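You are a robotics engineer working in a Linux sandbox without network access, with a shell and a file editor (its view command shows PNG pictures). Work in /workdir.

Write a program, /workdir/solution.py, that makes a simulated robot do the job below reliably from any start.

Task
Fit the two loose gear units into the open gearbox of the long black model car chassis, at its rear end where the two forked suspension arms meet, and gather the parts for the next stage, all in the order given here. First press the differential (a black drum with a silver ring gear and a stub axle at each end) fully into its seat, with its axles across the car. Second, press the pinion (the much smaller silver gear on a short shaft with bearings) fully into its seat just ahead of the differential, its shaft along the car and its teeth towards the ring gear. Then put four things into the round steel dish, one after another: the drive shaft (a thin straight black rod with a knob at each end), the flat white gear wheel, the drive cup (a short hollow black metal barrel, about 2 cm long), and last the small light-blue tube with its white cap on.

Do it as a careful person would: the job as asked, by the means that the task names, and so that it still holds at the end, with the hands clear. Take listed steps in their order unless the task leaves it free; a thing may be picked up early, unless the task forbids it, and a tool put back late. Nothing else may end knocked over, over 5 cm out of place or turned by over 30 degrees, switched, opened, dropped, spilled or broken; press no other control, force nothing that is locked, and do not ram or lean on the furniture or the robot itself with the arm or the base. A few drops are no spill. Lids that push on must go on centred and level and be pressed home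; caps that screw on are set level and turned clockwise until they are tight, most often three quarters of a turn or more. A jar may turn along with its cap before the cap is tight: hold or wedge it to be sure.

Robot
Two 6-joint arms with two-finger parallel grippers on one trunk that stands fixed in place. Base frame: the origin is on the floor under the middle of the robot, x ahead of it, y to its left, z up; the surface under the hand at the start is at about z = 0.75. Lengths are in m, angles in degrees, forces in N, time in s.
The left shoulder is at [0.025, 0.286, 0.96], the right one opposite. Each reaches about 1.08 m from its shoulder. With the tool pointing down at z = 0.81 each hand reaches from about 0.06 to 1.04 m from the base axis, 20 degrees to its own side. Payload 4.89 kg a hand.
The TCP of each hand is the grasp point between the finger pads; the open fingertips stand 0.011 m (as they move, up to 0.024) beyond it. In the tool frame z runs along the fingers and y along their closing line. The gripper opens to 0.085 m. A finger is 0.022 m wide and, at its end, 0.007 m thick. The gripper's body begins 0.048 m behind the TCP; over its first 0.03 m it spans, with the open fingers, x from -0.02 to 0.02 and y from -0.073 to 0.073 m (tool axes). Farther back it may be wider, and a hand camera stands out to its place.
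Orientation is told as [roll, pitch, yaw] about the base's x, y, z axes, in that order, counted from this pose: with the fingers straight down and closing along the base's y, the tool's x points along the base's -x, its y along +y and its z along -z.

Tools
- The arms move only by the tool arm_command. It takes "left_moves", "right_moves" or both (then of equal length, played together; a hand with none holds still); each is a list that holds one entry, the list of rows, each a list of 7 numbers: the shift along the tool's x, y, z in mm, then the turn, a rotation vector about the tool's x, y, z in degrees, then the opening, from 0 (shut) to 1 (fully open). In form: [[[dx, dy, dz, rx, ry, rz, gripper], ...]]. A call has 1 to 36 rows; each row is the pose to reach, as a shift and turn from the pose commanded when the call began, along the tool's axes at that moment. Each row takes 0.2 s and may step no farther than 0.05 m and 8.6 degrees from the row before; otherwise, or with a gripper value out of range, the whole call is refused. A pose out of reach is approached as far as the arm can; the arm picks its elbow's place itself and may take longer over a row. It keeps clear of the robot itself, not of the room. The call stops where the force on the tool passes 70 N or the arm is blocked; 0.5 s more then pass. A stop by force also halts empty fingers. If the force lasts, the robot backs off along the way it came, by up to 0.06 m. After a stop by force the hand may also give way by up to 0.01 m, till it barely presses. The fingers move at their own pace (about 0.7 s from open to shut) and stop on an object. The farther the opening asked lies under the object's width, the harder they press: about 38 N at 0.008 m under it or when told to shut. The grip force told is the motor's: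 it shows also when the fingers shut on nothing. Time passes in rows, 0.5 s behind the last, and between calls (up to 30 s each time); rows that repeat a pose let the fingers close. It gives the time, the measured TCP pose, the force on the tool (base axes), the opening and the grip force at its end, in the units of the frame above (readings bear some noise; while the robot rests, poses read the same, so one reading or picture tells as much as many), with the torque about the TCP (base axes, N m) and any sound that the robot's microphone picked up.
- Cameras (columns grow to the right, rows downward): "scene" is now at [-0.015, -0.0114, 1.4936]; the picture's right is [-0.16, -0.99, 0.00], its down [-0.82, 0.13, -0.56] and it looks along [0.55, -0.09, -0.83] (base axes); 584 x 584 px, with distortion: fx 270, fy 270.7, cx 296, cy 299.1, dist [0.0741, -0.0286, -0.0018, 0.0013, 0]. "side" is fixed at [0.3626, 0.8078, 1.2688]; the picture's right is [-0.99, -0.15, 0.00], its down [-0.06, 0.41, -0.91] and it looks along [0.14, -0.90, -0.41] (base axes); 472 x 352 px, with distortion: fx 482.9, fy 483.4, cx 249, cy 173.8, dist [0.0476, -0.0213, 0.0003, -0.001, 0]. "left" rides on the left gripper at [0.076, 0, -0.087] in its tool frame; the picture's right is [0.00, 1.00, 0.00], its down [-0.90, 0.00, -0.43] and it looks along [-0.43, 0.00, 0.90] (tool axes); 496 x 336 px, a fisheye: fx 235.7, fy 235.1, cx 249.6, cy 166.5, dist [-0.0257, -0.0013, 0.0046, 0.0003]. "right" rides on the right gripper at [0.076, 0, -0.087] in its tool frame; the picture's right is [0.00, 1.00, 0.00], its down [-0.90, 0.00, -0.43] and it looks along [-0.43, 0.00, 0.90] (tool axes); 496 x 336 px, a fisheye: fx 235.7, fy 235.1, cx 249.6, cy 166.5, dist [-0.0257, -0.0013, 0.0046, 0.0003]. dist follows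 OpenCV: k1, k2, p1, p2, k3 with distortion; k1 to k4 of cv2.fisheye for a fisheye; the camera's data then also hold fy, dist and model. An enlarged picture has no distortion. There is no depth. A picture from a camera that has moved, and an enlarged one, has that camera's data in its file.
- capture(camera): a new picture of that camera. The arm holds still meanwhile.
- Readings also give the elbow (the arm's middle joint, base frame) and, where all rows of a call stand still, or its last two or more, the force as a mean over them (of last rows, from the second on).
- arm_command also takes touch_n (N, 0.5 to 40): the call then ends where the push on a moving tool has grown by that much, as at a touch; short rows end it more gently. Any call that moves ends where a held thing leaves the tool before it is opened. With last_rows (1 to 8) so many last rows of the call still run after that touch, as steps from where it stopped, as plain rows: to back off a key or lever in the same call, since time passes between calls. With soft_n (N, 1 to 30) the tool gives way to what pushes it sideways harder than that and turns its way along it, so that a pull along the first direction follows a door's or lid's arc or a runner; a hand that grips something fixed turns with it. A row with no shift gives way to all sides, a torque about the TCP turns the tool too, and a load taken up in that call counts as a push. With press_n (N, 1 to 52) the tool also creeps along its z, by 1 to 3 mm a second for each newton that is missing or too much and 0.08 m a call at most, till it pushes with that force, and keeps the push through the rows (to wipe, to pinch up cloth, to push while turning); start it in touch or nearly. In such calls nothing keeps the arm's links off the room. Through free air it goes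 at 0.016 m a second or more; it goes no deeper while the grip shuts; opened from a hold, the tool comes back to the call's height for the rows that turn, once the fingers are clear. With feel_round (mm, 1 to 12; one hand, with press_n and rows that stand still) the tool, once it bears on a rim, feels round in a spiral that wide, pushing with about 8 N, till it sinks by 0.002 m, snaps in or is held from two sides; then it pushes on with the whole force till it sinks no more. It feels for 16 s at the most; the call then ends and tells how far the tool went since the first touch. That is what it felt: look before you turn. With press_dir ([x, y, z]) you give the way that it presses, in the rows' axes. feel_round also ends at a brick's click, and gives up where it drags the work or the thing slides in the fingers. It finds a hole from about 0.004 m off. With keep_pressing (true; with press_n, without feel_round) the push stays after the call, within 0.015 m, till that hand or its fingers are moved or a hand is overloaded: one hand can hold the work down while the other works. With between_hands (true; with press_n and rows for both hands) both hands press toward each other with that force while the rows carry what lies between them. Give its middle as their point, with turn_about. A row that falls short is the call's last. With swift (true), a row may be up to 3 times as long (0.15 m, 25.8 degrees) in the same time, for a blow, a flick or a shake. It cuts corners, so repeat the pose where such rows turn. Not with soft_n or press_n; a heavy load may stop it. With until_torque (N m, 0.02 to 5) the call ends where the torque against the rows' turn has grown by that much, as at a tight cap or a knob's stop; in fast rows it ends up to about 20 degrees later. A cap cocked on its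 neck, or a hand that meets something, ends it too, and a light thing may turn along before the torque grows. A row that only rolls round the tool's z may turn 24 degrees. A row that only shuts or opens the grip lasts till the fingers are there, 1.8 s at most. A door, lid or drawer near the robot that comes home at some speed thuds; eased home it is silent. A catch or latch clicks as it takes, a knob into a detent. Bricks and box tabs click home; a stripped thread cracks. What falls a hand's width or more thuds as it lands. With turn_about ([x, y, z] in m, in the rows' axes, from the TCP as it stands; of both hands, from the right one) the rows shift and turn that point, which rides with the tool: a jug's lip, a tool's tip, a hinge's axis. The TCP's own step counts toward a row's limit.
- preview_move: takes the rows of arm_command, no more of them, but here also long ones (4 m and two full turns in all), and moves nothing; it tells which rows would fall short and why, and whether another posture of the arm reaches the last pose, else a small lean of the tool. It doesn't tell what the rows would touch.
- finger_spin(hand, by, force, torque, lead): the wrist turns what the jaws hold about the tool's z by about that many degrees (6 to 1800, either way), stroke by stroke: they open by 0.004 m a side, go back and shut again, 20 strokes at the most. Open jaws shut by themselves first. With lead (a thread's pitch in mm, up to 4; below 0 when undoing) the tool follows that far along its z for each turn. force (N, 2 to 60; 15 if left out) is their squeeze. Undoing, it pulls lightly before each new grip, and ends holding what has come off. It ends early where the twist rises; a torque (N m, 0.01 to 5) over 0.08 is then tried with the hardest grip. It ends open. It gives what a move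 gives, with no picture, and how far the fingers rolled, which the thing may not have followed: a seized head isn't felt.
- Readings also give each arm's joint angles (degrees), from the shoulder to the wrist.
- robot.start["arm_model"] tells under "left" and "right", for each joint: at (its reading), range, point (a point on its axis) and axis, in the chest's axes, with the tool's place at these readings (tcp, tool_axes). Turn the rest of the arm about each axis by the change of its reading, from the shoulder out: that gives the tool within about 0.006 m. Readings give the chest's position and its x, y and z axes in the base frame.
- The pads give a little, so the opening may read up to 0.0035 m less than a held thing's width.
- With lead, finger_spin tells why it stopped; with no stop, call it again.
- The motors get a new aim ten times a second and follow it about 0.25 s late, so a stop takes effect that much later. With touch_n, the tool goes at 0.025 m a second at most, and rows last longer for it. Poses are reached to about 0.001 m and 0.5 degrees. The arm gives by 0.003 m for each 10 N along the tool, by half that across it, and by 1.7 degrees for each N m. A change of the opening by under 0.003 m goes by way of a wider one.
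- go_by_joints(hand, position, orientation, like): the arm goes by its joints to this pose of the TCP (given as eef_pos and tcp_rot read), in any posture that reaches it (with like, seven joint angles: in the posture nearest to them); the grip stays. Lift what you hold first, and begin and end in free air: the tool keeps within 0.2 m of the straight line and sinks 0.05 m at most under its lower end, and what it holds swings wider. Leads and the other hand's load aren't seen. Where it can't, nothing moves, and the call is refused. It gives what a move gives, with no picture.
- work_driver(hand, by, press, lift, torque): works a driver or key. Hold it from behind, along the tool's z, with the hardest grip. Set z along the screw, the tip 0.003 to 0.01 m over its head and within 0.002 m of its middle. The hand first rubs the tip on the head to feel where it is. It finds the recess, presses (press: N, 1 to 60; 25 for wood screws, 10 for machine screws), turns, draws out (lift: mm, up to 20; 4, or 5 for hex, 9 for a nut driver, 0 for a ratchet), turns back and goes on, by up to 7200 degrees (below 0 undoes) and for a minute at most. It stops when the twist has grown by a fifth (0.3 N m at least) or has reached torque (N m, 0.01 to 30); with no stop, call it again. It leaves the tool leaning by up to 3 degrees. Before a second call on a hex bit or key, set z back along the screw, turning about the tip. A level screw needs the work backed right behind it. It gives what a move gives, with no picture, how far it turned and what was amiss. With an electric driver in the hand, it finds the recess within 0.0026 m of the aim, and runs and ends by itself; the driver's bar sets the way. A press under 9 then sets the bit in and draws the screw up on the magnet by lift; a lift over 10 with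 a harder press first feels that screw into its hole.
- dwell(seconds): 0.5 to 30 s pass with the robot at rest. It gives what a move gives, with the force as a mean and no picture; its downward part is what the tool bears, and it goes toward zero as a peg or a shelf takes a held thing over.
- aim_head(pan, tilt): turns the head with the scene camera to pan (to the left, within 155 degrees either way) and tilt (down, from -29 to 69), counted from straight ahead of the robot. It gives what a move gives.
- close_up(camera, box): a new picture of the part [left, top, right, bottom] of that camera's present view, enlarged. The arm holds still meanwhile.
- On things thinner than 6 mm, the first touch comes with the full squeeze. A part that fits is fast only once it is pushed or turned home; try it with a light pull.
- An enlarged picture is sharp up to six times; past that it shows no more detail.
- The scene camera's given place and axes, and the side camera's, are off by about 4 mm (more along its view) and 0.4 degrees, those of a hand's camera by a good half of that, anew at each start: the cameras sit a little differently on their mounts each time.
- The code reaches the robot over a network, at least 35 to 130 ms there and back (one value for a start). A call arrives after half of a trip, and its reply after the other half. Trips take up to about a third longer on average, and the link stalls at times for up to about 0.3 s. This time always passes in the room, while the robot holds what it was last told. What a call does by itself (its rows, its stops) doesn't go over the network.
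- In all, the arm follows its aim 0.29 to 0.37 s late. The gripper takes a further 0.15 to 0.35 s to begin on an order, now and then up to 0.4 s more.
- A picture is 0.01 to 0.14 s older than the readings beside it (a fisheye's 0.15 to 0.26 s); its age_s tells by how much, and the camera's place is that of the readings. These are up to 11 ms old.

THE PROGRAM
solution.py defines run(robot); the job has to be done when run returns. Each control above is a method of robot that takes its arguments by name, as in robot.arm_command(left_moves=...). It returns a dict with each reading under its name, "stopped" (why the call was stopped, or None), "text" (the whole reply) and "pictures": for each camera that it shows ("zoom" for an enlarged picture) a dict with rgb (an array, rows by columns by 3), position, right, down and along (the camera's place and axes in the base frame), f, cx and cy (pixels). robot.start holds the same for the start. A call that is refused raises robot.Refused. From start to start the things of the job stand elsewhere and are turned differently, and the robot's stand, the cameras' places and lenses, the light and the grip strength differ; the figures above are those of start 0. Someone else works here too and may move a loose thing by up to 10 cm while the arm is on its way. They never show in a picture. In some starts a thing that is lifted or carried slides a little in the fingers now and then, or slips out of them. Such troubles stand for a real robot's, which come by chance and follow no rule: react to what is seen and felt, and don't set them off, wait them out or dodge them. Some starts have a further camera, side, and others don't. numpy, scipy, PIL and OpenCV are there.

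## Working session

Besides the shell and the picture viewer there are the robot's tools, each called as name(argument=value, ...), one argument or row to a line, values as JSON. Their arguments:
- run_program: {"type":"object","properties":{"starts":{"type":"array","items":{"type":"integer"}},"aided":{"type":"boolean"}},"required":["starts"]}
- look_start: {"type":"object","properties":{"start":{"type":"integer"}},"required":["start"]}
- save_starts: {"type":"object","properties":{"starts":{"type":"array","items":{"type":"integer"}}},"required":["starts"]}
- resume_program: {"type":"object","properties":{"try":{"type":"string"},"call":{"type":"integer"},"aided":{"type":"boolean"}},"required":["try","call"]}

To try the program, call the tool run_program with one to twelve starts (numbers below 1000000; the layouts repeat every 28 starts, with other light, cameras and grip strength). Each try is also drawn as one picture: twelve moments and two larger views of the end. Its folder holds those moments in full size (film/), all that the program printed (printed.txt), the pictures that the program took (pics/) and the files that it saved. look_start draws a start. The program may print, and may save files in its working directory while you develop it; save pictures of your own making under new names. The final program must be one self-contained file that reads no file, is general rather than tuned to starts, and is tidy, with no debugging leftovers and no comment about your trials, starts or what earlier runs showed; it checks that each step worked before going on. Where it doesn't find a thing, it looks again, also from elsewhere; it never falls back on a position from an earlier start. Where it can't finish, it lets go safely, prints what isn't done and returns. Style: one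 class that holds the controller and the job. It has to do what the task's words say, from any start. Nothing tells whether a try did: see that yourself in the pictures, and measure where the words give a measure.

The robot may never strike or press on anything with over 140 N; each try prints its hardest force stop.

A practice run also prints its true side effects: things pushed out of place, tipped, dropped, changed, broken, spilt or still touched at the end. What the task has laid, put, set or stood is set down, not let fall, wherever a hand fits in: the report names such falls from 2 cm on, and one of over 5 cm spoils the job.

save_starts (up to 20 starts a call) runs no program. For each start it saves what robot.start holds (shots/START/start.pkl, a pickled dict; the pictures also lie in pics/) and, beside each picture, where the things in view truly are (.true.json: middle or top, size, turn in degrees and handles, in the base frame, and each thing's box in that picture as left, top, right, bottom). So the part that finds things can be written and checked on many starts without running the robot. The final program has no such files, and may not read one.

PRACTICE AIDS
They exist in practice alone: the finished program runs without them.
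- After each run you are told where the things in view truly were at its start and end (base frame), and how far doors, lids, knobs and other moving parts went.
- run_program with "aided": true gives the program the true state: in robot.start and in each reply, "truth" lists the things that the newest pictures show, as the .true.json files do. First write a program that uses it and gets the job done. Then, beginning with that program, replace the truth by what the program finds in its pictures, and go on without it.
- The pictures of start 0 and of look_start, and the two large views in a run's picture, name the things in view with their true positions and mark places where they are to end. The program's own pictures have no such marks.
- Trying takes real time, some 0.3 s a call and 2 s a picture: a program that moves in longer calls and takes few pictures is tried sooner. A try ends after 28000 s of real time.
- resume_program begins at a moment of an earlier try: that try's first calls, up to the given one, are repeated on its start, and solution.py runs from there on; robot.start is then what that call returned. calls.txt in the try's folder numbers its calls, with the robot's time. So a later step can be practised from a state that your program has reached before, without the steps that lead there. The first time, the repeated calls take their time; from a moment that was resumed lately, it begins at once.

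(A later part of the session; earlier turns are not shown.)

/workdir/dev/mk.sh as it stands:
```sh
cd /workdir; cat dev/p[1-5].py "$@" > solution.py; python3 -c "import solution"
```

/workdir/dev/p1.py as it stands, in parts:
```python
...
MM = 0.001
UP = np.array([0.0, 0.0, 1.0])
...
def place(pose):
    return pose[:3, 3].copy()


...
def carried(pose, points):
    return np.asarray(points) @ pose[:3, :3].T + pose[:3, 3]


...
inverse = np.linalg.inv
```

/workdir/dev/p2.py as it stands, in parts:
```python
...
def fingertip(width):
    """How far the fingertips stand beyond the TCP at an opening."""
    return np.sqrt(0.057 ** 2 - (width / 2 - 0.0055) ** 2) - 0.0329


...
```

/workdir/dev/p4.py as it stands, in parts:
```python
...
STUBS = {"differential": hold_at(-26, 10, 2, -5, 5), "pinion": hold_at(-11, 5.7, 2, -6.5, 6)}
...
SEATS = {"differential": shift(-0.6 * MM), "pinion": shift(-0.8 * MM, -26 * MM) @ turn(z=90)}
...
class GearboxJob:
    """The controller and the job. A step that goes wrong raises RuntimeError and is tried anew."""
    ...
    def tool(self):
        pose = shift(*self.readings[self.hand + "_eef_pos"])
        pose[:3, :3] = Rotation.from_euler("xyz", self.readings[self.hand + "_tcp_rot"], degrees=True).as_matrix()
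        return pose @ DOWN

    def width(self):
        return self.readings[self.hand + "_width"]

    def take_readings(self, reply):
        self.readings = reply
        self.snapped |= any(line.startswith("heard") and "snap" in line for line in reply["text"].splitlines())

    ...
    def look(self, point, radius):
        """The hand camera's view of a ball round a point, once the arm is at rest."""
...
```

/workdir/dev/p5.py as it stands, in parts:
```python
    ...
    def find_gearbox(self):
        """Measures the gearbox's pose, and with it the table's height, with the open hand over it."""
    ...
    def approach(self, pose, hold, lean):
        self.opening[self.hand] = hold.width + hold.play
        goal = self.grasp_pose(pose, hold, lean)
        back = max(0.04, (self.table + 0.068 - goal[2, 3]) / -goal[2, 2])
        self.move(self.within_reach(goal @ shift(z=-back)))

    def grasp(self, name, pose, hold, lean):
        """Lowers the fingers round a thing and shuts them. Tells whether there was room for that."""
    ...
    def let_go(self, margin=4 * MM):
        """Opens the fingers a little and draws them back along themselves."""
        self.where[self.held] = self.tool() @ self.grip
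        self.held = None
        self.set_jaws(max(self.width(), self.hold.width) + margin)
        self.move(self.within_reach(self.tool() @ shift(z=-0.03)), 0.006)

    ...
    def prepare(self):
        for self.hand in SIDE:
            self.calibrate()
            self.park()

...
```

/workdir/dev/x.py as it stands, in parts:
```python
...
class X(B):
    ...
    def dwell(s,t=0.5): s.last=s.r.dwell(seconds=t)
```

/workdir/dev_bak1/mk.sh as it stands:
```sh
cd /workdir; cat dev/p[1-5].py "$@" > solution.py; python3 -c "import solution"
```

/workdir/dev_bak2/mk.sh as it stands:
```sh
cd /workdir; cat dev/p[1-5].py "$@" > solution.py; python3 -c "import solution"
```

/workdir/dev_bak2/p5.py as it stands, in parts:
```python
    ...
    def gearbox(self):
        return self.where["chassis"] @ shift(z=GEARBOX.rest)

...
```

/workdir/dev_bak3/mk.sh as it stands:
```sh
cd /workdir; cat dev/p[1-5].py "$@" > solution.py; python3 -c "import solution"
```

resume_program(
  try="033_start82",
  call=216,
  aided=true,
)

```text
start 82: the program ran to its end; ended at 661 s after 150 calls; force stops 0; side effects: none; picture: runs/058_start82/film.png
truly, at the start (base frame, m): model car chassis middle [0.877, -0.193, 0.766], turned 176.0 degrees; drive shaft middle [0.45, -0.093, 0.753], turned 38.0 degrees; steel parts dish middle [0.392, 0.071, 0.76], turned 148.0 degrees; spur gear middle [0.334, -0.147, 0.752], turned -157.0 degrees; drive cup middle [0.754, 0.132, 0.756], turned 47.0 degrees; thread lock tube middle [0.679, 0.238, 0.756], turned 39.0 degrees; small screwdriver middle [0.585, 0.314, 0.758], turned 7.0 degrees; white cap middle [0.66, 0.261, 0.758], turned 39.0 degrees; model rear wing middle [0.69, -0.4, 0.781], turned -6.0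 degrees; 3 mm silver hex key middle [0.562, 0.359, 0.751], turned -10.0 degrees; art brush middle [0.615, 0.43, 0.755], turned 2.0 degrees; cocktail stick middle [0.723, 0.242, 0.751], turned -18.0 degrees; gearbox cover middle [0.688, -0.182, 0.761], turned 176.0 degrees; art brush middle [0.6, 0.458, 0.755], turned -1.0 degrees; nine volt battery middle [0.669, -0.529, 0.778], turned -90.0 degrees; 2 mm black hex key middle [0.65, 0.075, 0.751], turned -102.0 degrees
truly, at the end (base frame, m): model car chassis middle [0.878, -0.193, 0.766], turned 177.0 degrees; drive shaft middle [0.391, 0.061, 0.758], turned 0.0 degrees; steel parts dish middle [0.392, 0.071, 0.76], turned 148.0 degrees; spur gear middle [0.394, 0.094, 0.756], turned -92.0 degrees; drive cup middle [0.391, 0.047, 0.76], turned 0.0 degrees; thread lock tube middle [0.39, 0.073, 0.76], turned -91.0 degrees; pinion in its bearings middle [0.888, -0.034, 0.782], turned 177.0 degrees; pinion shaft middle [0.888, -0.033, 0.782], turned to 3.0 degrees (shut 0.0, open 360.0); crown gear middle [0.894, -0.008, 0.782], turned to 0.2 degrees (shut 0.0, open 360.0); right suspension arm middle [0.841, 0.0, 0.779], turned to -0.0 degrees (shut 0.0, open 22.0); left suspension arm middle [0.936, -0.007, 0.777], turned to -0.0 degrees (shut 0.0, open 22.0); black screw middle [0.7, -0.04, 0.752], turned 176.0 degrees; black screw middle [0.703, -0.003, 0.752], turned 130.0 degrees; black screw middle [0.7, -0.017, 0.752], turned 176.0 degrees; black screw middle [0.7, -0.065, 0.752], turned 176.0 degrees; parts scale tare button middle [0.529, 0.545, 0.769], slid to -0.0 (shut 0.0, open 0.002)
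truly, parts that move: parts scale tare button slides from 0 (shut) to 2 (open) mm: -0 at the start, -0 to -0 on the way, -0 at the end; shock absorber rod slides from 0 (shut) to 11 (open) mm: -0 at the start, -0 to -0 on the way, -0 at the end; tester knob turns from 0 (shut) to 135 (open) degrees: 45 at the start, 45 to 45 on the way, 45 at the end; tester switch slides from 0 (shut) to 10 (open) mm: 0 at the start, 0 to 0 on the way, 0 at the end; crown gear turns from 0 (shut) to 360 (open) degrees: -0.9 at the start, -0.9 to 6.7 on the way, 0.2 at the end; right suspension arm turns from 0 (shut) to 22 (open) degrees: -0 at the start, -0 to -0 on the way, -0 at the end; left suspension arm turns from 0 (shut) to 22 (open) degrees: -0 at the start, -0 to -0 on the way, -0 at the end; pinion shaft turns from 0 (shut) to 360 (open) degrees: 0.3 at the start, 0.3 to 22.4 on the way, 3 at the end
```

resume_program(
  try="033_start205",
  call=210,
  aided=true,
)

```text
start 205: the program ran to its end; ended at 765 s after 193 calls; force stops 0; side effects: none; picture: runs/059_start205/film.png
truly, at the start (base frame, m): model car chassis middle [0.893, -0.271, 0.766], turned -179.0 degrees; drive shaft middle [0.494, -0.22, 0.753], turned -174.0 degrees; steel parts dish middle [0.499, -0.025, 0.76], turned -102.0 degrees; spur gear middle [0.42, -0.237, 0.752], turned -84.0 degrees; drive cup middle [0.804, 0.032, 0.756], turned 47.0 degrees; thread lock tube middle [0.729, 0.138, 0.756], turned 39.0 degrees; small screwdriver middle [0.635, 0.214, 0.758], turned 7.0 degrees; 3 mm silver hex key middle [0.612, 0.259, 0.751], turned -10.0 degrees; model rear wing middle [0.74, -0.5, 0.781], turned -6.0 degrees; gearbox cover middle [0.738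, -0.282, 0.761], turned 176.0 degrees; hub carrier middle [0.568, -0.564, 0.766], turned -70.0 degrees; crown gear middle [0.617, -0.15, 0.765], turned to -0.0 degrees (shut 0.0, open 360.0); art brush middle [0.665, 0.33, 0.755], turned 2.0 degrees; hub carrier middle [0.567, -0.612, 0.766], turned -120.0 degrees; tester switch middle [0.64, -0.64, 0.78], slid to 0.0 (shut 0.0, open 0.01); art brush middle [0.65, 0.358, 0.755], turned -1.0 degrees
truly, at the end (base frame, m): model car chassis middle [0.893, -0.27, 0.766], turned -179.0 degrees; drive shaft middle [0.498, -0.034, 0.757], turned 180.0 degrees; steel parts dish middle [0.499, -0.025, 0.76], turned -102.0 degrees; spur gear middle [0.497, -0.002, 0.758], turned -3.0 degrees; drive cup middle [0.498, -0.054, 0.76], turned 0.0 degrees; thread lock tube middle [0.496, -0.024, 0.76], turned -94.0 degrees; pinion in its bearings middle [0.892, -0.11, 0.782], turned -179.0 degrees; pinion shaft middle [0.892, -0.109, 0.782], turned to 3.0 degrees (shut 0.0, open 360.0); crown gear middle [0.896, -0.084, 0.782], turned to 4.8 degrees (shut 0.0, open 360.0); left suspension arm middle [0.938, -0.08, 0.777], turned to -0.0 degrees (shut 0.0, open 22.0); right suspension arm middle [0.842, -0.08, 0.779], turned to -0.0 degrees (shut 0.0, open 22.0); black screw middle [0.753, -0.103, 0.752], turned 130.0 degrees; black screw middle [0.75, -0.117, 0.752], turned 176.0 degrees; black screw middle [0.75, -0.14, 0.752], turned 176.0 degrees; black screw middle [0.75, -0.165, 0.752], turned 176.0 degrees; gearbox cover middle [0.738, -0.282, 0.761], turned 176.0 degrees
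truly, parts that move: crown gear turns from 0 (shut) to 360 (open) degrees: -0 at the start, -0 to 7.4 on the way, 4.8 at the end; tester switch slides from 0 (shut) to 10 (open) mm: 0 at the start, 0 to 0 on the way, 0 at the end; parts scale tare button slides from 0 (shut) to 2 (open) mm: -0 at the start, -0 to -0 on the way, -0 at the end; tester knob turns from 0 (shut) to 135 (open) degrees: 45 at the start, 45 to 45 on the way, 45 at the end; shock absorber rod slides from 0 (shut) to 11 (open) mm: -0 at the start, -0 to -0 on the way, -0 at the end; left suspension arm turns from 0 (shut) to 22 (open) degrees: -0 at the start, -0 to -0 on the way, -0 at the end; right suspension arm turns from 0 (shut) to 22 (open) degrees: -0 at the start, -0 to -0 on the way, -0 at the end; pinion shaft turns from 0 (shut) to 360 (open) degrees: -0 at the start, -0 to 11.6 on the way, 3 at the end
```

resume_program(
  try="033_start209",
  call=219,
  aided=true,
)

```text
start 209: the program crashed; ended at 460 s after 34 calls; force stops 0; side effects: none; picture: runs/060_start209/film.png
truly, at the start (base frame, m): model car chassis middle [0.843, -0.171, 0.766], turned -179.0 degrees; drive shaft middle [0.452, -0.233, 0.753], turned -59.0 degrees; steel parts dish middle [0.411, 0.002, 0.76], turned 46.0 degrees; spur gear middle [0.283, -0.225, 0.752], turned -130.0 degrees; drive cup middle [0.754, 0.132, 0.756], turned 47.0 degrees; thread lock tube middle [0.679, 0.238, 0.756], turned 39.0 degrees; model rear wing middle [0.69, -0.4, 0.781], turned -6.0 degrees; white cap middle [0.66, 0.261, 0.758], turned 39.0 degrees; nine volt battery middle [0.669, -0.529, 0.778], turned -90.0 degrees; wheel nut middle [0.515, -0.465, 0.78], turned -70.0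 degrees; small screwdriver middle [0.585, 0.314, 0.758], turned 7.0 degrees; tester knob middle [0.62, -0.545, 0.782], turned to 45.0 degrees (shut 0.0, open 135.0); tester switch middle [0.59, -0.54, 0.78], slid to 0.0 (shut 0.0, open 0.01); cocktail stick middle [0.723, 0.242, 0.751], turned -18.0 degrees; hub carrier middle [0.518, -0.464, 0.766], turned -70.0 degrees; wheel nut middle [0.515, -0.51, 0.78], turned -120.0 degrees
truly, at the end (base frame, m): model car chassis middle [0.843, -0.171, 0.766], turned -179.0 degrees; drive shaft middle [0.41, -0.006, 0.758], turned 0.0 degrees; steel parts dish middle [0.411, 0.002, 0.76], turned 46.0 degrees; spur gear middle [0.412, 0.025, 0.756], turned -53.0 degrees; drive cup middle [0.411, -0.022, 0.76], turned 0.0 degrees; thread lock tube middle [0.41, 0.004, 0.76], turned -92.0 degrees; right suspension arm middle [0.793, 0.019, 0.779], turned to -0.0 degrees (shut 0.0, open 22.0); differential middle [0.844, 0.015, 0.782], turned -179.0 degrees; crown gear middle [0.846, 0.015, 0.782], turned to -12.7 degrees (shut 0.0, open 360.0); pinion shaft middle [0.843, -0.01, 0.782], turned to -33.4 degrees (shut 0.0, open 360.0); pinion in its bearings middle [0.843, -0.011, 0.782], turned -178.0 degrees; left suspension arm middle [0.889, 0.019, 0.777], turned to -0.0 degrees (shut 0.0, open 22.0); 2 mm black hex key middle [0.65, 0.075, 0.751], turned -102.0 degrees; gearbox cover middle [0.688, -0.182, 0.761], turned 176.0 degrees; wheel nut middle [0.515, -0.51, 0.78], turned -120.0 degrees; cocktail stick middle [0.723, 0.242, 0.751], turned -18.0 degrees
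truly, parts that move: tester knob turns from 0 (shut) to 135 (open) degrees: 45 at the start, 45 to 45 on the way, 45 at the end; tester switch slides from 0 (shut) to 10 (open) mm: 0 at the start, 0 to 0 on the way, 0 at the end; parts scale tare button slides from 0 (shut) to 2 (open) mm: -0 at the start, -0 to -0 on the way, -0 at the end; shock absorber rod slides from 0 (shut) to 11 (open) mm: -0 at the start, -0 to -0 on the way, -0 at the end; crown gear turns from 0 (shut) to 360 (open) degrees: -1.4 at the start, -12.7 to -1.4 on the way, -12.7 at the end; right suspension arm turns from 0 (shut) to 22 (open) degrees: -0 at the start, -0 to -0 on the way, -0 at the end; left suspension arm turns from 0 (shut) to 22 (open) degrees: -0 at the start, -0 to -0 on the way, -0 at the end; pinion shaft turns from 0 (shut) to 360 (open) degrees: 0.2 at the start, -33.4 to 0.2 on the way, -33.4 at the end
Traceback (most recent call last):
  File "solution.py", line 961, in run
    J.approach(pose,hold,0.0); J.grasp(name,pose,hold,0.0); F('grasp')
                               ~~~~~~~^^^^^^^^^^^^^^^^^^^^
  File "solution.py", line 709, in grasp
    raise RuntimeError("the fingers missed the %s" % name)
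RuntimeError: the fingers missed the differential
```

```bash
cd /workdir && cp final_033.py solution.py; tail -n 40 runs/05[89]_start*/log.txt runs/060_start*/log.txt
```

```text
==> runs/058_start82/log.txt <==
d grasp 802.5 [-0.8  0.2  0.1]  [-1.  0.  0.] 0
d 1 802.5 [-0.3  0.1  0.3]  [0. 0. 0.] 0
d 2 802.5 [-0.5  0.6 -0.1]  [0. 0. 0.] 0
d 3 802.4 [-0.8  0.5 -0.1]  [0. 0. 0.] 0
d 4 802.3 [-0.8  0.2  0.4]  [0. 0. 0.] 0
d 5 802.5 [-0.  -0.6 -0.4]  [0. 0. 0.] 0
d 6 802.6 [-0.5  0.  -0.2]  [ 1. -1.  0.] 0
d 7 803.8 [ 0.  -0.4 -0.3]  [ 0. -1.  1.] 1
d 8 803.8 [ 0.3  0.2 -0.1]  [ 0. -1.  2.] 1
d 9 804.6 [ 0.1 -0.3 -0.2]  [ 0. -1.  2.] 1
d back 802.6 [-0.1 -0.4 -2.8] SNAP [ 0. -1.  0.] 0
d pressed 837.6 [0.1 0.5 0.2]  [-1. -1.  0.] 0
p grasp 803.7 [-0.8 -0.2 -0.2]  [-1. -0.  0.] 0
p 1 803.5 [ 0.2 -0.8  0.2]  [0. 0. 0.] 0
p 2 803.4 [-0.3 -0.4  2.8]  [0. 0. 0.] 0
p 3 803.5 [ 0.2 -0.1  0.3]  [0. 0. 0.] 0
p 4 803.6 [ 0.2  1.  -0.5]  [-1. -0.  0.] 0
p 5 805.8 [0.2 0.4 0.3]  [-1. -0.  2.] 0
p back 803.5 [0.1 0.  1.2] SNAP [-1. -0.  0.] 0
p pressed 830.7 [0.4 0.3 0.1]  [-1. -0.  0.] 0

==> runs/059_start205/log.txt <==
d grasp 803.4 [-0.3 -0.  -0.2]  [-1.  0.  0.] 0
d 1 803.3 [-0.1 -0.3  0.1]  [-1.  0.  0.] 0
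d 2 803.3 [-0.1 -0.6 -0.2]  [-1.  0.  0.] 0
d 3 803.3 [-0.4 -0.5 -0. ]  [-1.  0.  0.] 0
d 4 803.3 [ 0.6 -0.3 -0.1]  [-1.  0.  0.] 0
d 5 803.3 [ 0.8 -0.2 -0.1]  [-1.  0.  0.] 0
d 6 803.3 [ 0.   0.4 -0.2]  [-1.  1.  1.] 0
d 7 804.4 [0.5 0.3 0.5]  [-1.  1.  1.] 0
d 8 804.4 [-0.1  0.3 -0. ]  [-1.  1.  1.] 0
d 9 804.4 [-0.4 -0.3 -0.2]  [-1.  1.  1.] 0
d 10 805.1 [ 0.2  0.1 -0.8]  [-1.  1.  2.] 0
d 11 805.1 [ 0.  0. -1.]  [-1.  1.  2.] 0
d 12 805.1 [ 0.1  0.  -0.2]  [-1.  1.  2.] 0
d 13 806.2 [-0.  -0.2 -0.8]  [-1.  1.  3.] 0
d back 803.3 [-0.3 -0.2  0. ] SNAP [-1.  1.  0.] 0
d pressed 837.5 [ 0.1 -0.1 -0.1]  [-1.  1.  0.] 0
p grasp 803.5 [-0.1  0.2  0.1]  [1. 0. 0.] 0
p 1 803.5 [-0.4 -0.   0. ]  [1. 0. 0.] 0
p 2 803.4 [ 0.   0.  -0.3]  [1. 0. 0.] 0
p 3 803.5 [-0.7  0.4 -0.1]  [1. 0. 0.] 0
p 4 803.5 [-0.4  0.5  0.2]  [1. 0. 0.] 0
p 5 803.5 [-0.3  0.   0.7]  [1. 0. 1.] 0
p 6 804.8 [-0.  -0.1  0.2]  [1. 0. 1.] 0
p 7 804.8 [0.1 0.5 0. ]  [1. 0. 1.] 0
p 8 804.8 [ 0.3 -0.   0.7]  [1. 0. 1.] 0
p 9 804.8 [0.3 0.2 0.2]  [1. 0. 1.] 0
p 10 805.8 [-0.   0.1  0.3]  [1. 0. 2.] 0
p back 803.5 [-0.6  0.   0. ] SNAP [1. 0. 0.] 0
p pressed 831.1 [-0.1  0.4  0.3]  [1. 0. 0.] 0

==> runs/060_start209/log.txt <==
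```

```bash
cd /workdir && cat > dev/e_stub.py <<'E'


def run(robot):
    for c in ('scene','left','right'): robot.start.setdefault('pictures',{})[c]=robot.capture(camera=c)['pictures'][c]
    J=GearboxJob(robot); log=open('log.txt','w')
    J.prepare(); J.find_gearbox(); print(J.hand,place(J.gearbox),file=log)
    sj=J.set_jaws
    def F(tag):
        J.take_readings(robot.dwell(seconds=2)); r=J.readings; h=J.hand
        tips=carried(inverse(pose),carried(J.tool(),fingertip(hold.width)*UP))*1000
        print(' ',tag,np.round(tips,1),r[h+'_wrist_force'],'w',J.width(),'g',r[h+'_finger_force'],'SNAP'*J.snapped,file=log,flush=True); J.snapped=False
    def set_jaws(w):
        if w==hold.squeeze: F('before')
        sj(w)
        if w==hold.squeeze:
            F('after'); v=J.look(carried(J.tool(),0.02*UP),0.03); cv2.imwrite(f'stub_{name}_{below}_{sq}.png',v.rgb[...,::-1]); F('later')
    J.set_jaws=set_jaws
    for name,below,sq in (('differential',2,0),('differential',3,0),('differential',4,0),('differential',2,6),('pinion',2,0),('pinion',3,0)):
        pose=J.gearbox@SEATS[name]
        hold=STUBS[name]._replace(below=below*MM,squeeze=sq*MM); print(name,below,sq,file=log)
        J.approach(pose,hold,0.0)
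        try:
            if J.grasp(name,pose,hold,0.0): J.let_go()
            else: print('  no room',file=log)
        except RuntimeError as e: print(' ',e,file=log)
E
sh dev/mk.sh dev/e_stub.py
```

```text
(no output)
```

resume_program(
  try="033_start209",
  call=219,
)

```text
start 209: the program ran to its end; ended at 601 s after 112 calls; force stops 0; side effects: none; picture: runs/061_start209/film.png
truly, at the start (base frame, m): model car chassis middle [0.843, -0.171, 0.766], turned -179.0 degrees; drive shaft middle [0.452, -0.233, 0.753], turned -59.0 degrees; steel parts dish middle [0.411, 0.002, 0.76], turned 46.0 degrees; spur gear middle [0.283, -0.225, 0.752], turned -130.0 degrees; drive cup middle [0.754, 0.132, 0.756], turned 47.0 degrees; thread lock tube middle [0.679, 0.238, 0.756], turned 39.0 degrees; model rear wing middle [0.69, -0.4, 0.781], turned -6.0 degrees; white cap middle [0.66, 0.261, 0.758], turned 39.0 degrees; nine volt battery middle [0.669, -0.529, 0.778], turned -90.0 degrees; wheel nut middle [0.515, -0.465, 0.78], turned -70.0 degrees; small screwdriver middle [0.585, 0.314, 0.758], turned 7.0 degrees; tester knob middle [0.62, -0.545, 0.782], turned to 45.0 degrees (shut 0.0, open 135.0); tester switch middle [0.59, -0.54, 0.78], slid to 0.0 (shut 0.0, open 0.01); cocktail stick middle [0.723, 0.242, 0.751], turned -18.0 degrees; hub carrier middle [0.518, -0.464, 0.766], turned -70.0 degrees; wheel nut middle [0.515, -0.51, 0.78], turned -120.0 degrees
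truly, at the end (base frame, m): model car chassis middle [0.842, -0.171, 0.766], turned -180.0 degrees; drive shaft middle [0.41, -0.006, 0.758], turned 0.0 degrees; steel parts dish middle [0.411, 0.002, 0.76], turned 46.0 degrees; spur gear middle [0.412, 0.025, 0.756], turned -53.0 degrees; drive cup middle [0.411, -0.022, 0.76], turned 0.0 degrees; thread lock tube middle [0.41, 0.004, 0.76], turned -92.0 degrees; pinion in its bearings middle [0.842, -0.011, 0.782], turned -178.0 degrees; pinion shaft middle [0.842, -0.01, 0.782], turned to 15.8 degrees (shut 0.0, open 360.0); crown gear middle [0.846, 0.015, 0.782], turned to 3.8 degrees (shut 0.0, open 360.0); left suspension arm middle [0.888, 0.019, 0.777], turned to -0.0 degrees (shut 0.0, open 22.0); right suspension arm middle [0.792, 0.019, 0.779], turned to -0.0 degrees (shut 0.0, open 22.0); gearbox cover middle [0.688, -0.182, 0.761], turned 176.0 degrees; 2 mm black hex key middle [0.65, 0.075, 0.751], turned -102.0 degrees; wheel nut middle [0.515, -0.51, 0.78], turned -120.0 degrees; model shock absorber middle [0.516, -0.565, 0.757], turned -90.0 degrees; hub carrier middle [0.517, -0.512, 0.766], turned -120.0 degrees
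truly, parts that move: tester knob turns from 0 (shut) to 135 (open) degrees: 45 at the start, 45 to 45 on the way, 45 at the end; tester switch slides from 0 (shut) to 10 (open) mm: 0 at the start, 0 to 0 on the way, 0 at the end; parts scale tare button slides from 0 (shut) to 2 (open) mm: -0 at the start, -0 to -0 on the way, -0 at the end; shock absorber rod slides from 0 (shut) to 11 (open) mm: -0 at the start, -0 to -0 on the way, -0 at the end; crown gear turns from 0 (shut) to 360 (open) degrees: -1.4 at the start, -1.4 to 3.8 on the way, 3.8 at the end; left suspension arm turns from 0 (shut) to 22 (open) degrees: -0 at the start, -0 to -0 on the way, -0 at the end; right suspension arm turns from 0 (shut) to 22 (open) degrees: -0 at the start, -0 to -0 on the way, -0 at the end; pinion shaft turns from 0 (shut) to 360 (open) degrees: 0.2 at the start, 0.2 to 15.8 on the way, 15.8 at the end
```

```bash
cd /workdir && cp final_033.py solution.py; cat runs/061_start209/log.txt; python3 - <<'E'
import cv2,numpy as np,glob
ims=[]
for f in sorted(glob.glob('runs/061_start209/stub_*.png')):
    a=cv2.imread(f); a=cv2.resize((255*(a/255.)**0.6).astype(np.uint8),(300,300)); cv2.putText(a,f.split('stub_')[1][:-4],(5,20),0,.6,(0,255,255),1); ims.append(a)
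cv2.imwrite('/tmp/m.png',np.hstack(ims))
E
```

```text
left [0.84307694 0.01496214 0.78203826]
differential 2 0
  before [-31.2   0.6  -3. ] [0.6, 0.4, 0.0] w 0.0148 g 0.0 
  after [-31.2   0.5  -2.9] [0.5, 0.5, 0.4] w 0.0098 g 25.9 
  later [-31.2   0.5  -2.9] [0.0, -0.9, 0.3] w 0.0098 g 25.3 
differential 3 0
  before [-30.4   0.5  -3.3] [-0.2, -0.2, 0.2] w 0.0143 g 0.0 
  after [-30.2   0.5  -3.2] [1.5, 0.1, 0.1] w 0.0098 g 26.1 
  later [-30.2   0.5  -3.2] [0.4, -0.1, 0.5] w 0.0098 g 25.9 
differential 4 0
  before [-30.6  -0.2  -4.4] [0.1, 0.5, 0.3] w 0.0147 g 0.0 
  after [-30.6  -0.1  -4.4] [0.5, 0.4, 0.0] w 0.0099 g 25.9 
  later [-30.6  -0.1  -4.4] [-0.1, 1.0, 0.0] w 0.0099 g 25.8 
differential 2 6
  before [-30.7   0.2  -2. ] [0.1, 0.0, -1.2] w 0.0153 g 0.1 
  after [-30.8   0.   -1.9] [0.5, 0.7, 0.3] w 0.0099 g 16.3 
  later [-30.8   0.   -1.8] [0.7, -0.9, 0.7] w 0.0099 g 15.8 
pinion 2 0
  before [-17.9  -0.2  -1.8] [0.1, 0.8, -0.8] w 0.0112 g 0.1 
  after [-17.9  -0.2  -1.5] [-0.5, 0.2, 1.4] w 0.0056 g 23.7 
  later [-17.9  -0.2  -1.3] [0.3, -0.6, 1.8] w 0.0056 g 23.8 
pinion 3 0
  before [-17.8   0.4  -3.2] [-0.9, -0.1, -1.0] w 0.0122 g 0.0 
  after [-17.8   0.4  -3.3] [-0.3, 1.2, 0.2] w 0.0059 g 24.1 
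  later [-17.7   0.4  -3.3] [1.1, 0.0, -0.5] w 0.0059 g 24.3 
```

View /tmp/m.png

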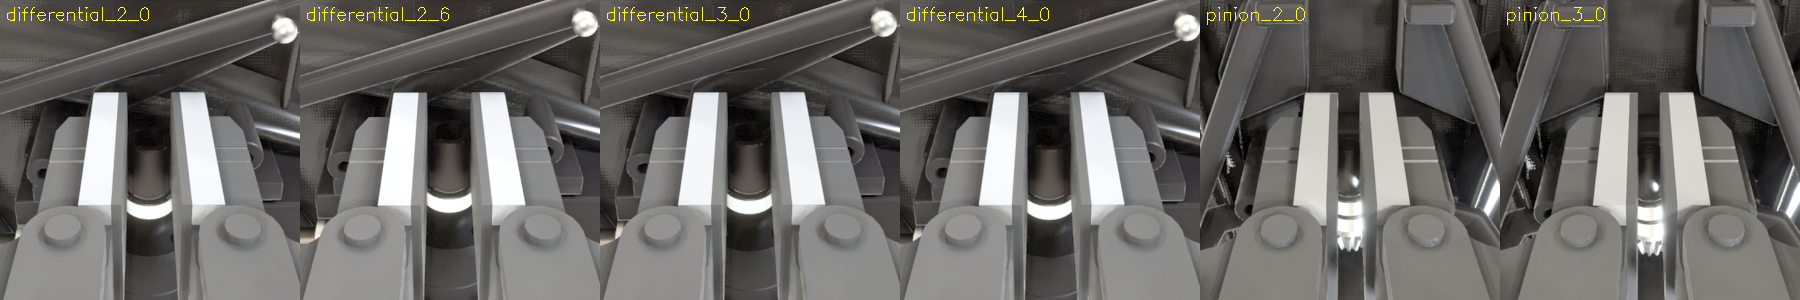

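```bash
cd /workdir && cat dev/h_mix.py | head -40; cat dev/e_roll3.py | head -20; cat dev/sum2.sh; grep -n "^STUBS" dev/p*.py
```

```text
TRIES=25
def hook(J,L,S):
    import builtins
    globals()['print']=lambda *a,**k: builtins.print(*a,**k) if 'file' in k or 'Trying' not in str(a[0]) else None
    rng=np.random.default_rng(int(J.readings['left_eef_pos'][0]*1e4)+SEED); left=dict(DROPS); moves=dict(MOVES)
    TN={'differential':'differential','pinion':'pinion in its bearings','drive shaft':'drive shaft','white gear':'spur gear','drive cup':'drive cup','tube':'thread lock tube','dish':'steel parts dish'}
    pk=J.pick
    def pick(name,*a):
        if moves.get(name):
            moves[name]-=1; t=rng.uniform(0,6.3); r=rng.uniform(.02,.1); L('MOVE',name,round(r*1000))
            J.where[name]=shift(r*np.cos(t),r*np.sin(t))@J.where[name]
        try: o=pk(name,*a); S['bad']=0
        except RuntimeError:
            S['bad']=S.get('bad',0)+1
            if S['bad']>3: raise LookupError('gave up')
            raise
        if not o or not left.get(name): return o
        left[name]-=1
        if name in SEATS: goal=shift(z=.025)@J.gearbox@SEATS[name]@inverse(J.grip)
        else:
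            spot=shift(*place(J.where['dish']))@DISH_SPOTS[name]
            if abs(wrap(heading(spot)-posture(J.hand,spot@DOWN).bearing))>90: spot=spot@turn(z=180)
            goal=shift(z=.029)@J.within_reach(J.laying_pose(spot,J.table+DISH_FLOOR))
        f=np.clip(rng.uniform(*SPAN),0,1); a0,a1=attitude(J.hand,J.tool()),attitude(J.hand,goal); on=a0+(a1-a0)*f; on[2]=a1[2]
        if name in SEATS: J.move(shift(z=on[2]-a0[2])@J.tool())
        J.move(shift(*on[:3])@turn(*on[3:6])@turn(z=on[6])@DOWN,.02)
        L('DROP',name,round(f,2)); J.set_jaws(J.width()+.01); J.move(J.within_reach(J.tool()@shift(z=-.025)),.01); J.set_jaws(0)
        raise RuntimeError('injected drop')
    J.pick=pick
    fd=J.find
    def find(name):
        n=S['n']; o=fd(name); t=S['truth'].get(TN[name])
        if S['n']-n>1 or t and length(place(o)-t['centre'])>.005: L('FOUND',name,'looks',S['n']-n,place(o)*1000,round(heading(o)),round(slope(o)),'truth',*([t['centre'],t['yaw'],t['tilt']] if t else []))
        return o
    J.find=find

def run(robot):
    J=GearboxJob(robot); restore(J,robot); log=open('log.txt','w')
    name=NAME
    def T(tag):
        o=robot.close_up(camera=J.hand,box=[150,120,350,320]); t={x['name']:x for x in o['truth']}
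        u=t.get({'pinion':'pinion in its bearings'}.get(name,name),{}); c=t.get({'pinion':'pinion shaft'}.get(name,'crown gear'),{}); ch=t.get('model car chassis',{})
        print(tag,np.round(carried(inverse(J.gearbox),carried(J.tool(),fingertip(0)*UP))*1000,1),J.width(),u.get('centre'),u.get('tilt'),c.get('now'),c.get('axis'),'SNAP'*J.snapped,'stop'*bool(J.readings['stopped']),file=log,flush=True); return u['tilt']
    pose=J.gearbox@SEATS[name]
    J.approach(pose,STUBS[name],0.0); print(J.grasp(name,pose,STUBS[name],0.0),file=log); T('shut')
    axes=J.tool()[:3,:3].T@pose[:3,:3]
    def go(path): J.send([[*axes@s,0,0,0] for s in np.repeat(path,2,axis=0)])
    def press(P,tag,x=0):
        go([(x,0,0),(x,0,-P/2),(x,0,-P),(x,0,-P)]); t=T(f'{tag} {J.readings[J.hand+"_wrist_force"]}'); go([(0,0,P),(-x,0,P)]); return t
    go([(0,0,1.5),(X0,0,1.5),(X0,0,0)])
    for k in range(N):
        go([(0,A,0),(0,A,H),(0,-A,H),(0,-A,0),(0,0,0)])
        if press(3.6,k)<16:
            for P,x in TESTS:
                if not J.snapped: press(P,f'  P{P} x{x}',x)
for d in runs/$1_start*; do echo == $d; grep -E "DROP|MOVE|FOUND|EXC|work_home|heard" $d/log.txt | grep -v "injected" | sed 's/  */ /g; s/ ! .*F .* w [0-9.]*//' | cut -c1-150; cat $d/printed.txt | tail -5; done
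dev/p4.py:21:STUBS = {"differential": hold_at(-26, 10, 2, -5, 5), "pinion": hold_at(-11, 5.7, 2, -6.5, 6)}
```

```bash
cd /workdir && sed -i 's/^STUBS = .*/STUBS = {"differential": hold_at(-26, 10, 3, -5, 5), "pinion": hold_at(-11, 5.7, 3, -6.5, 6)}/' dev/p4.py && printf '\nDROPS={"differential":1,"pinion":1}; MOVES={}; SEED=5; SPAN=(0,0.15); DISH_SPOTS={}\n' > /tmp/cfg.py && sh dev/mk.sh dev/dbg.py dev/h_mix.py /tmp/cfg.py
```

```text
(no output)
```

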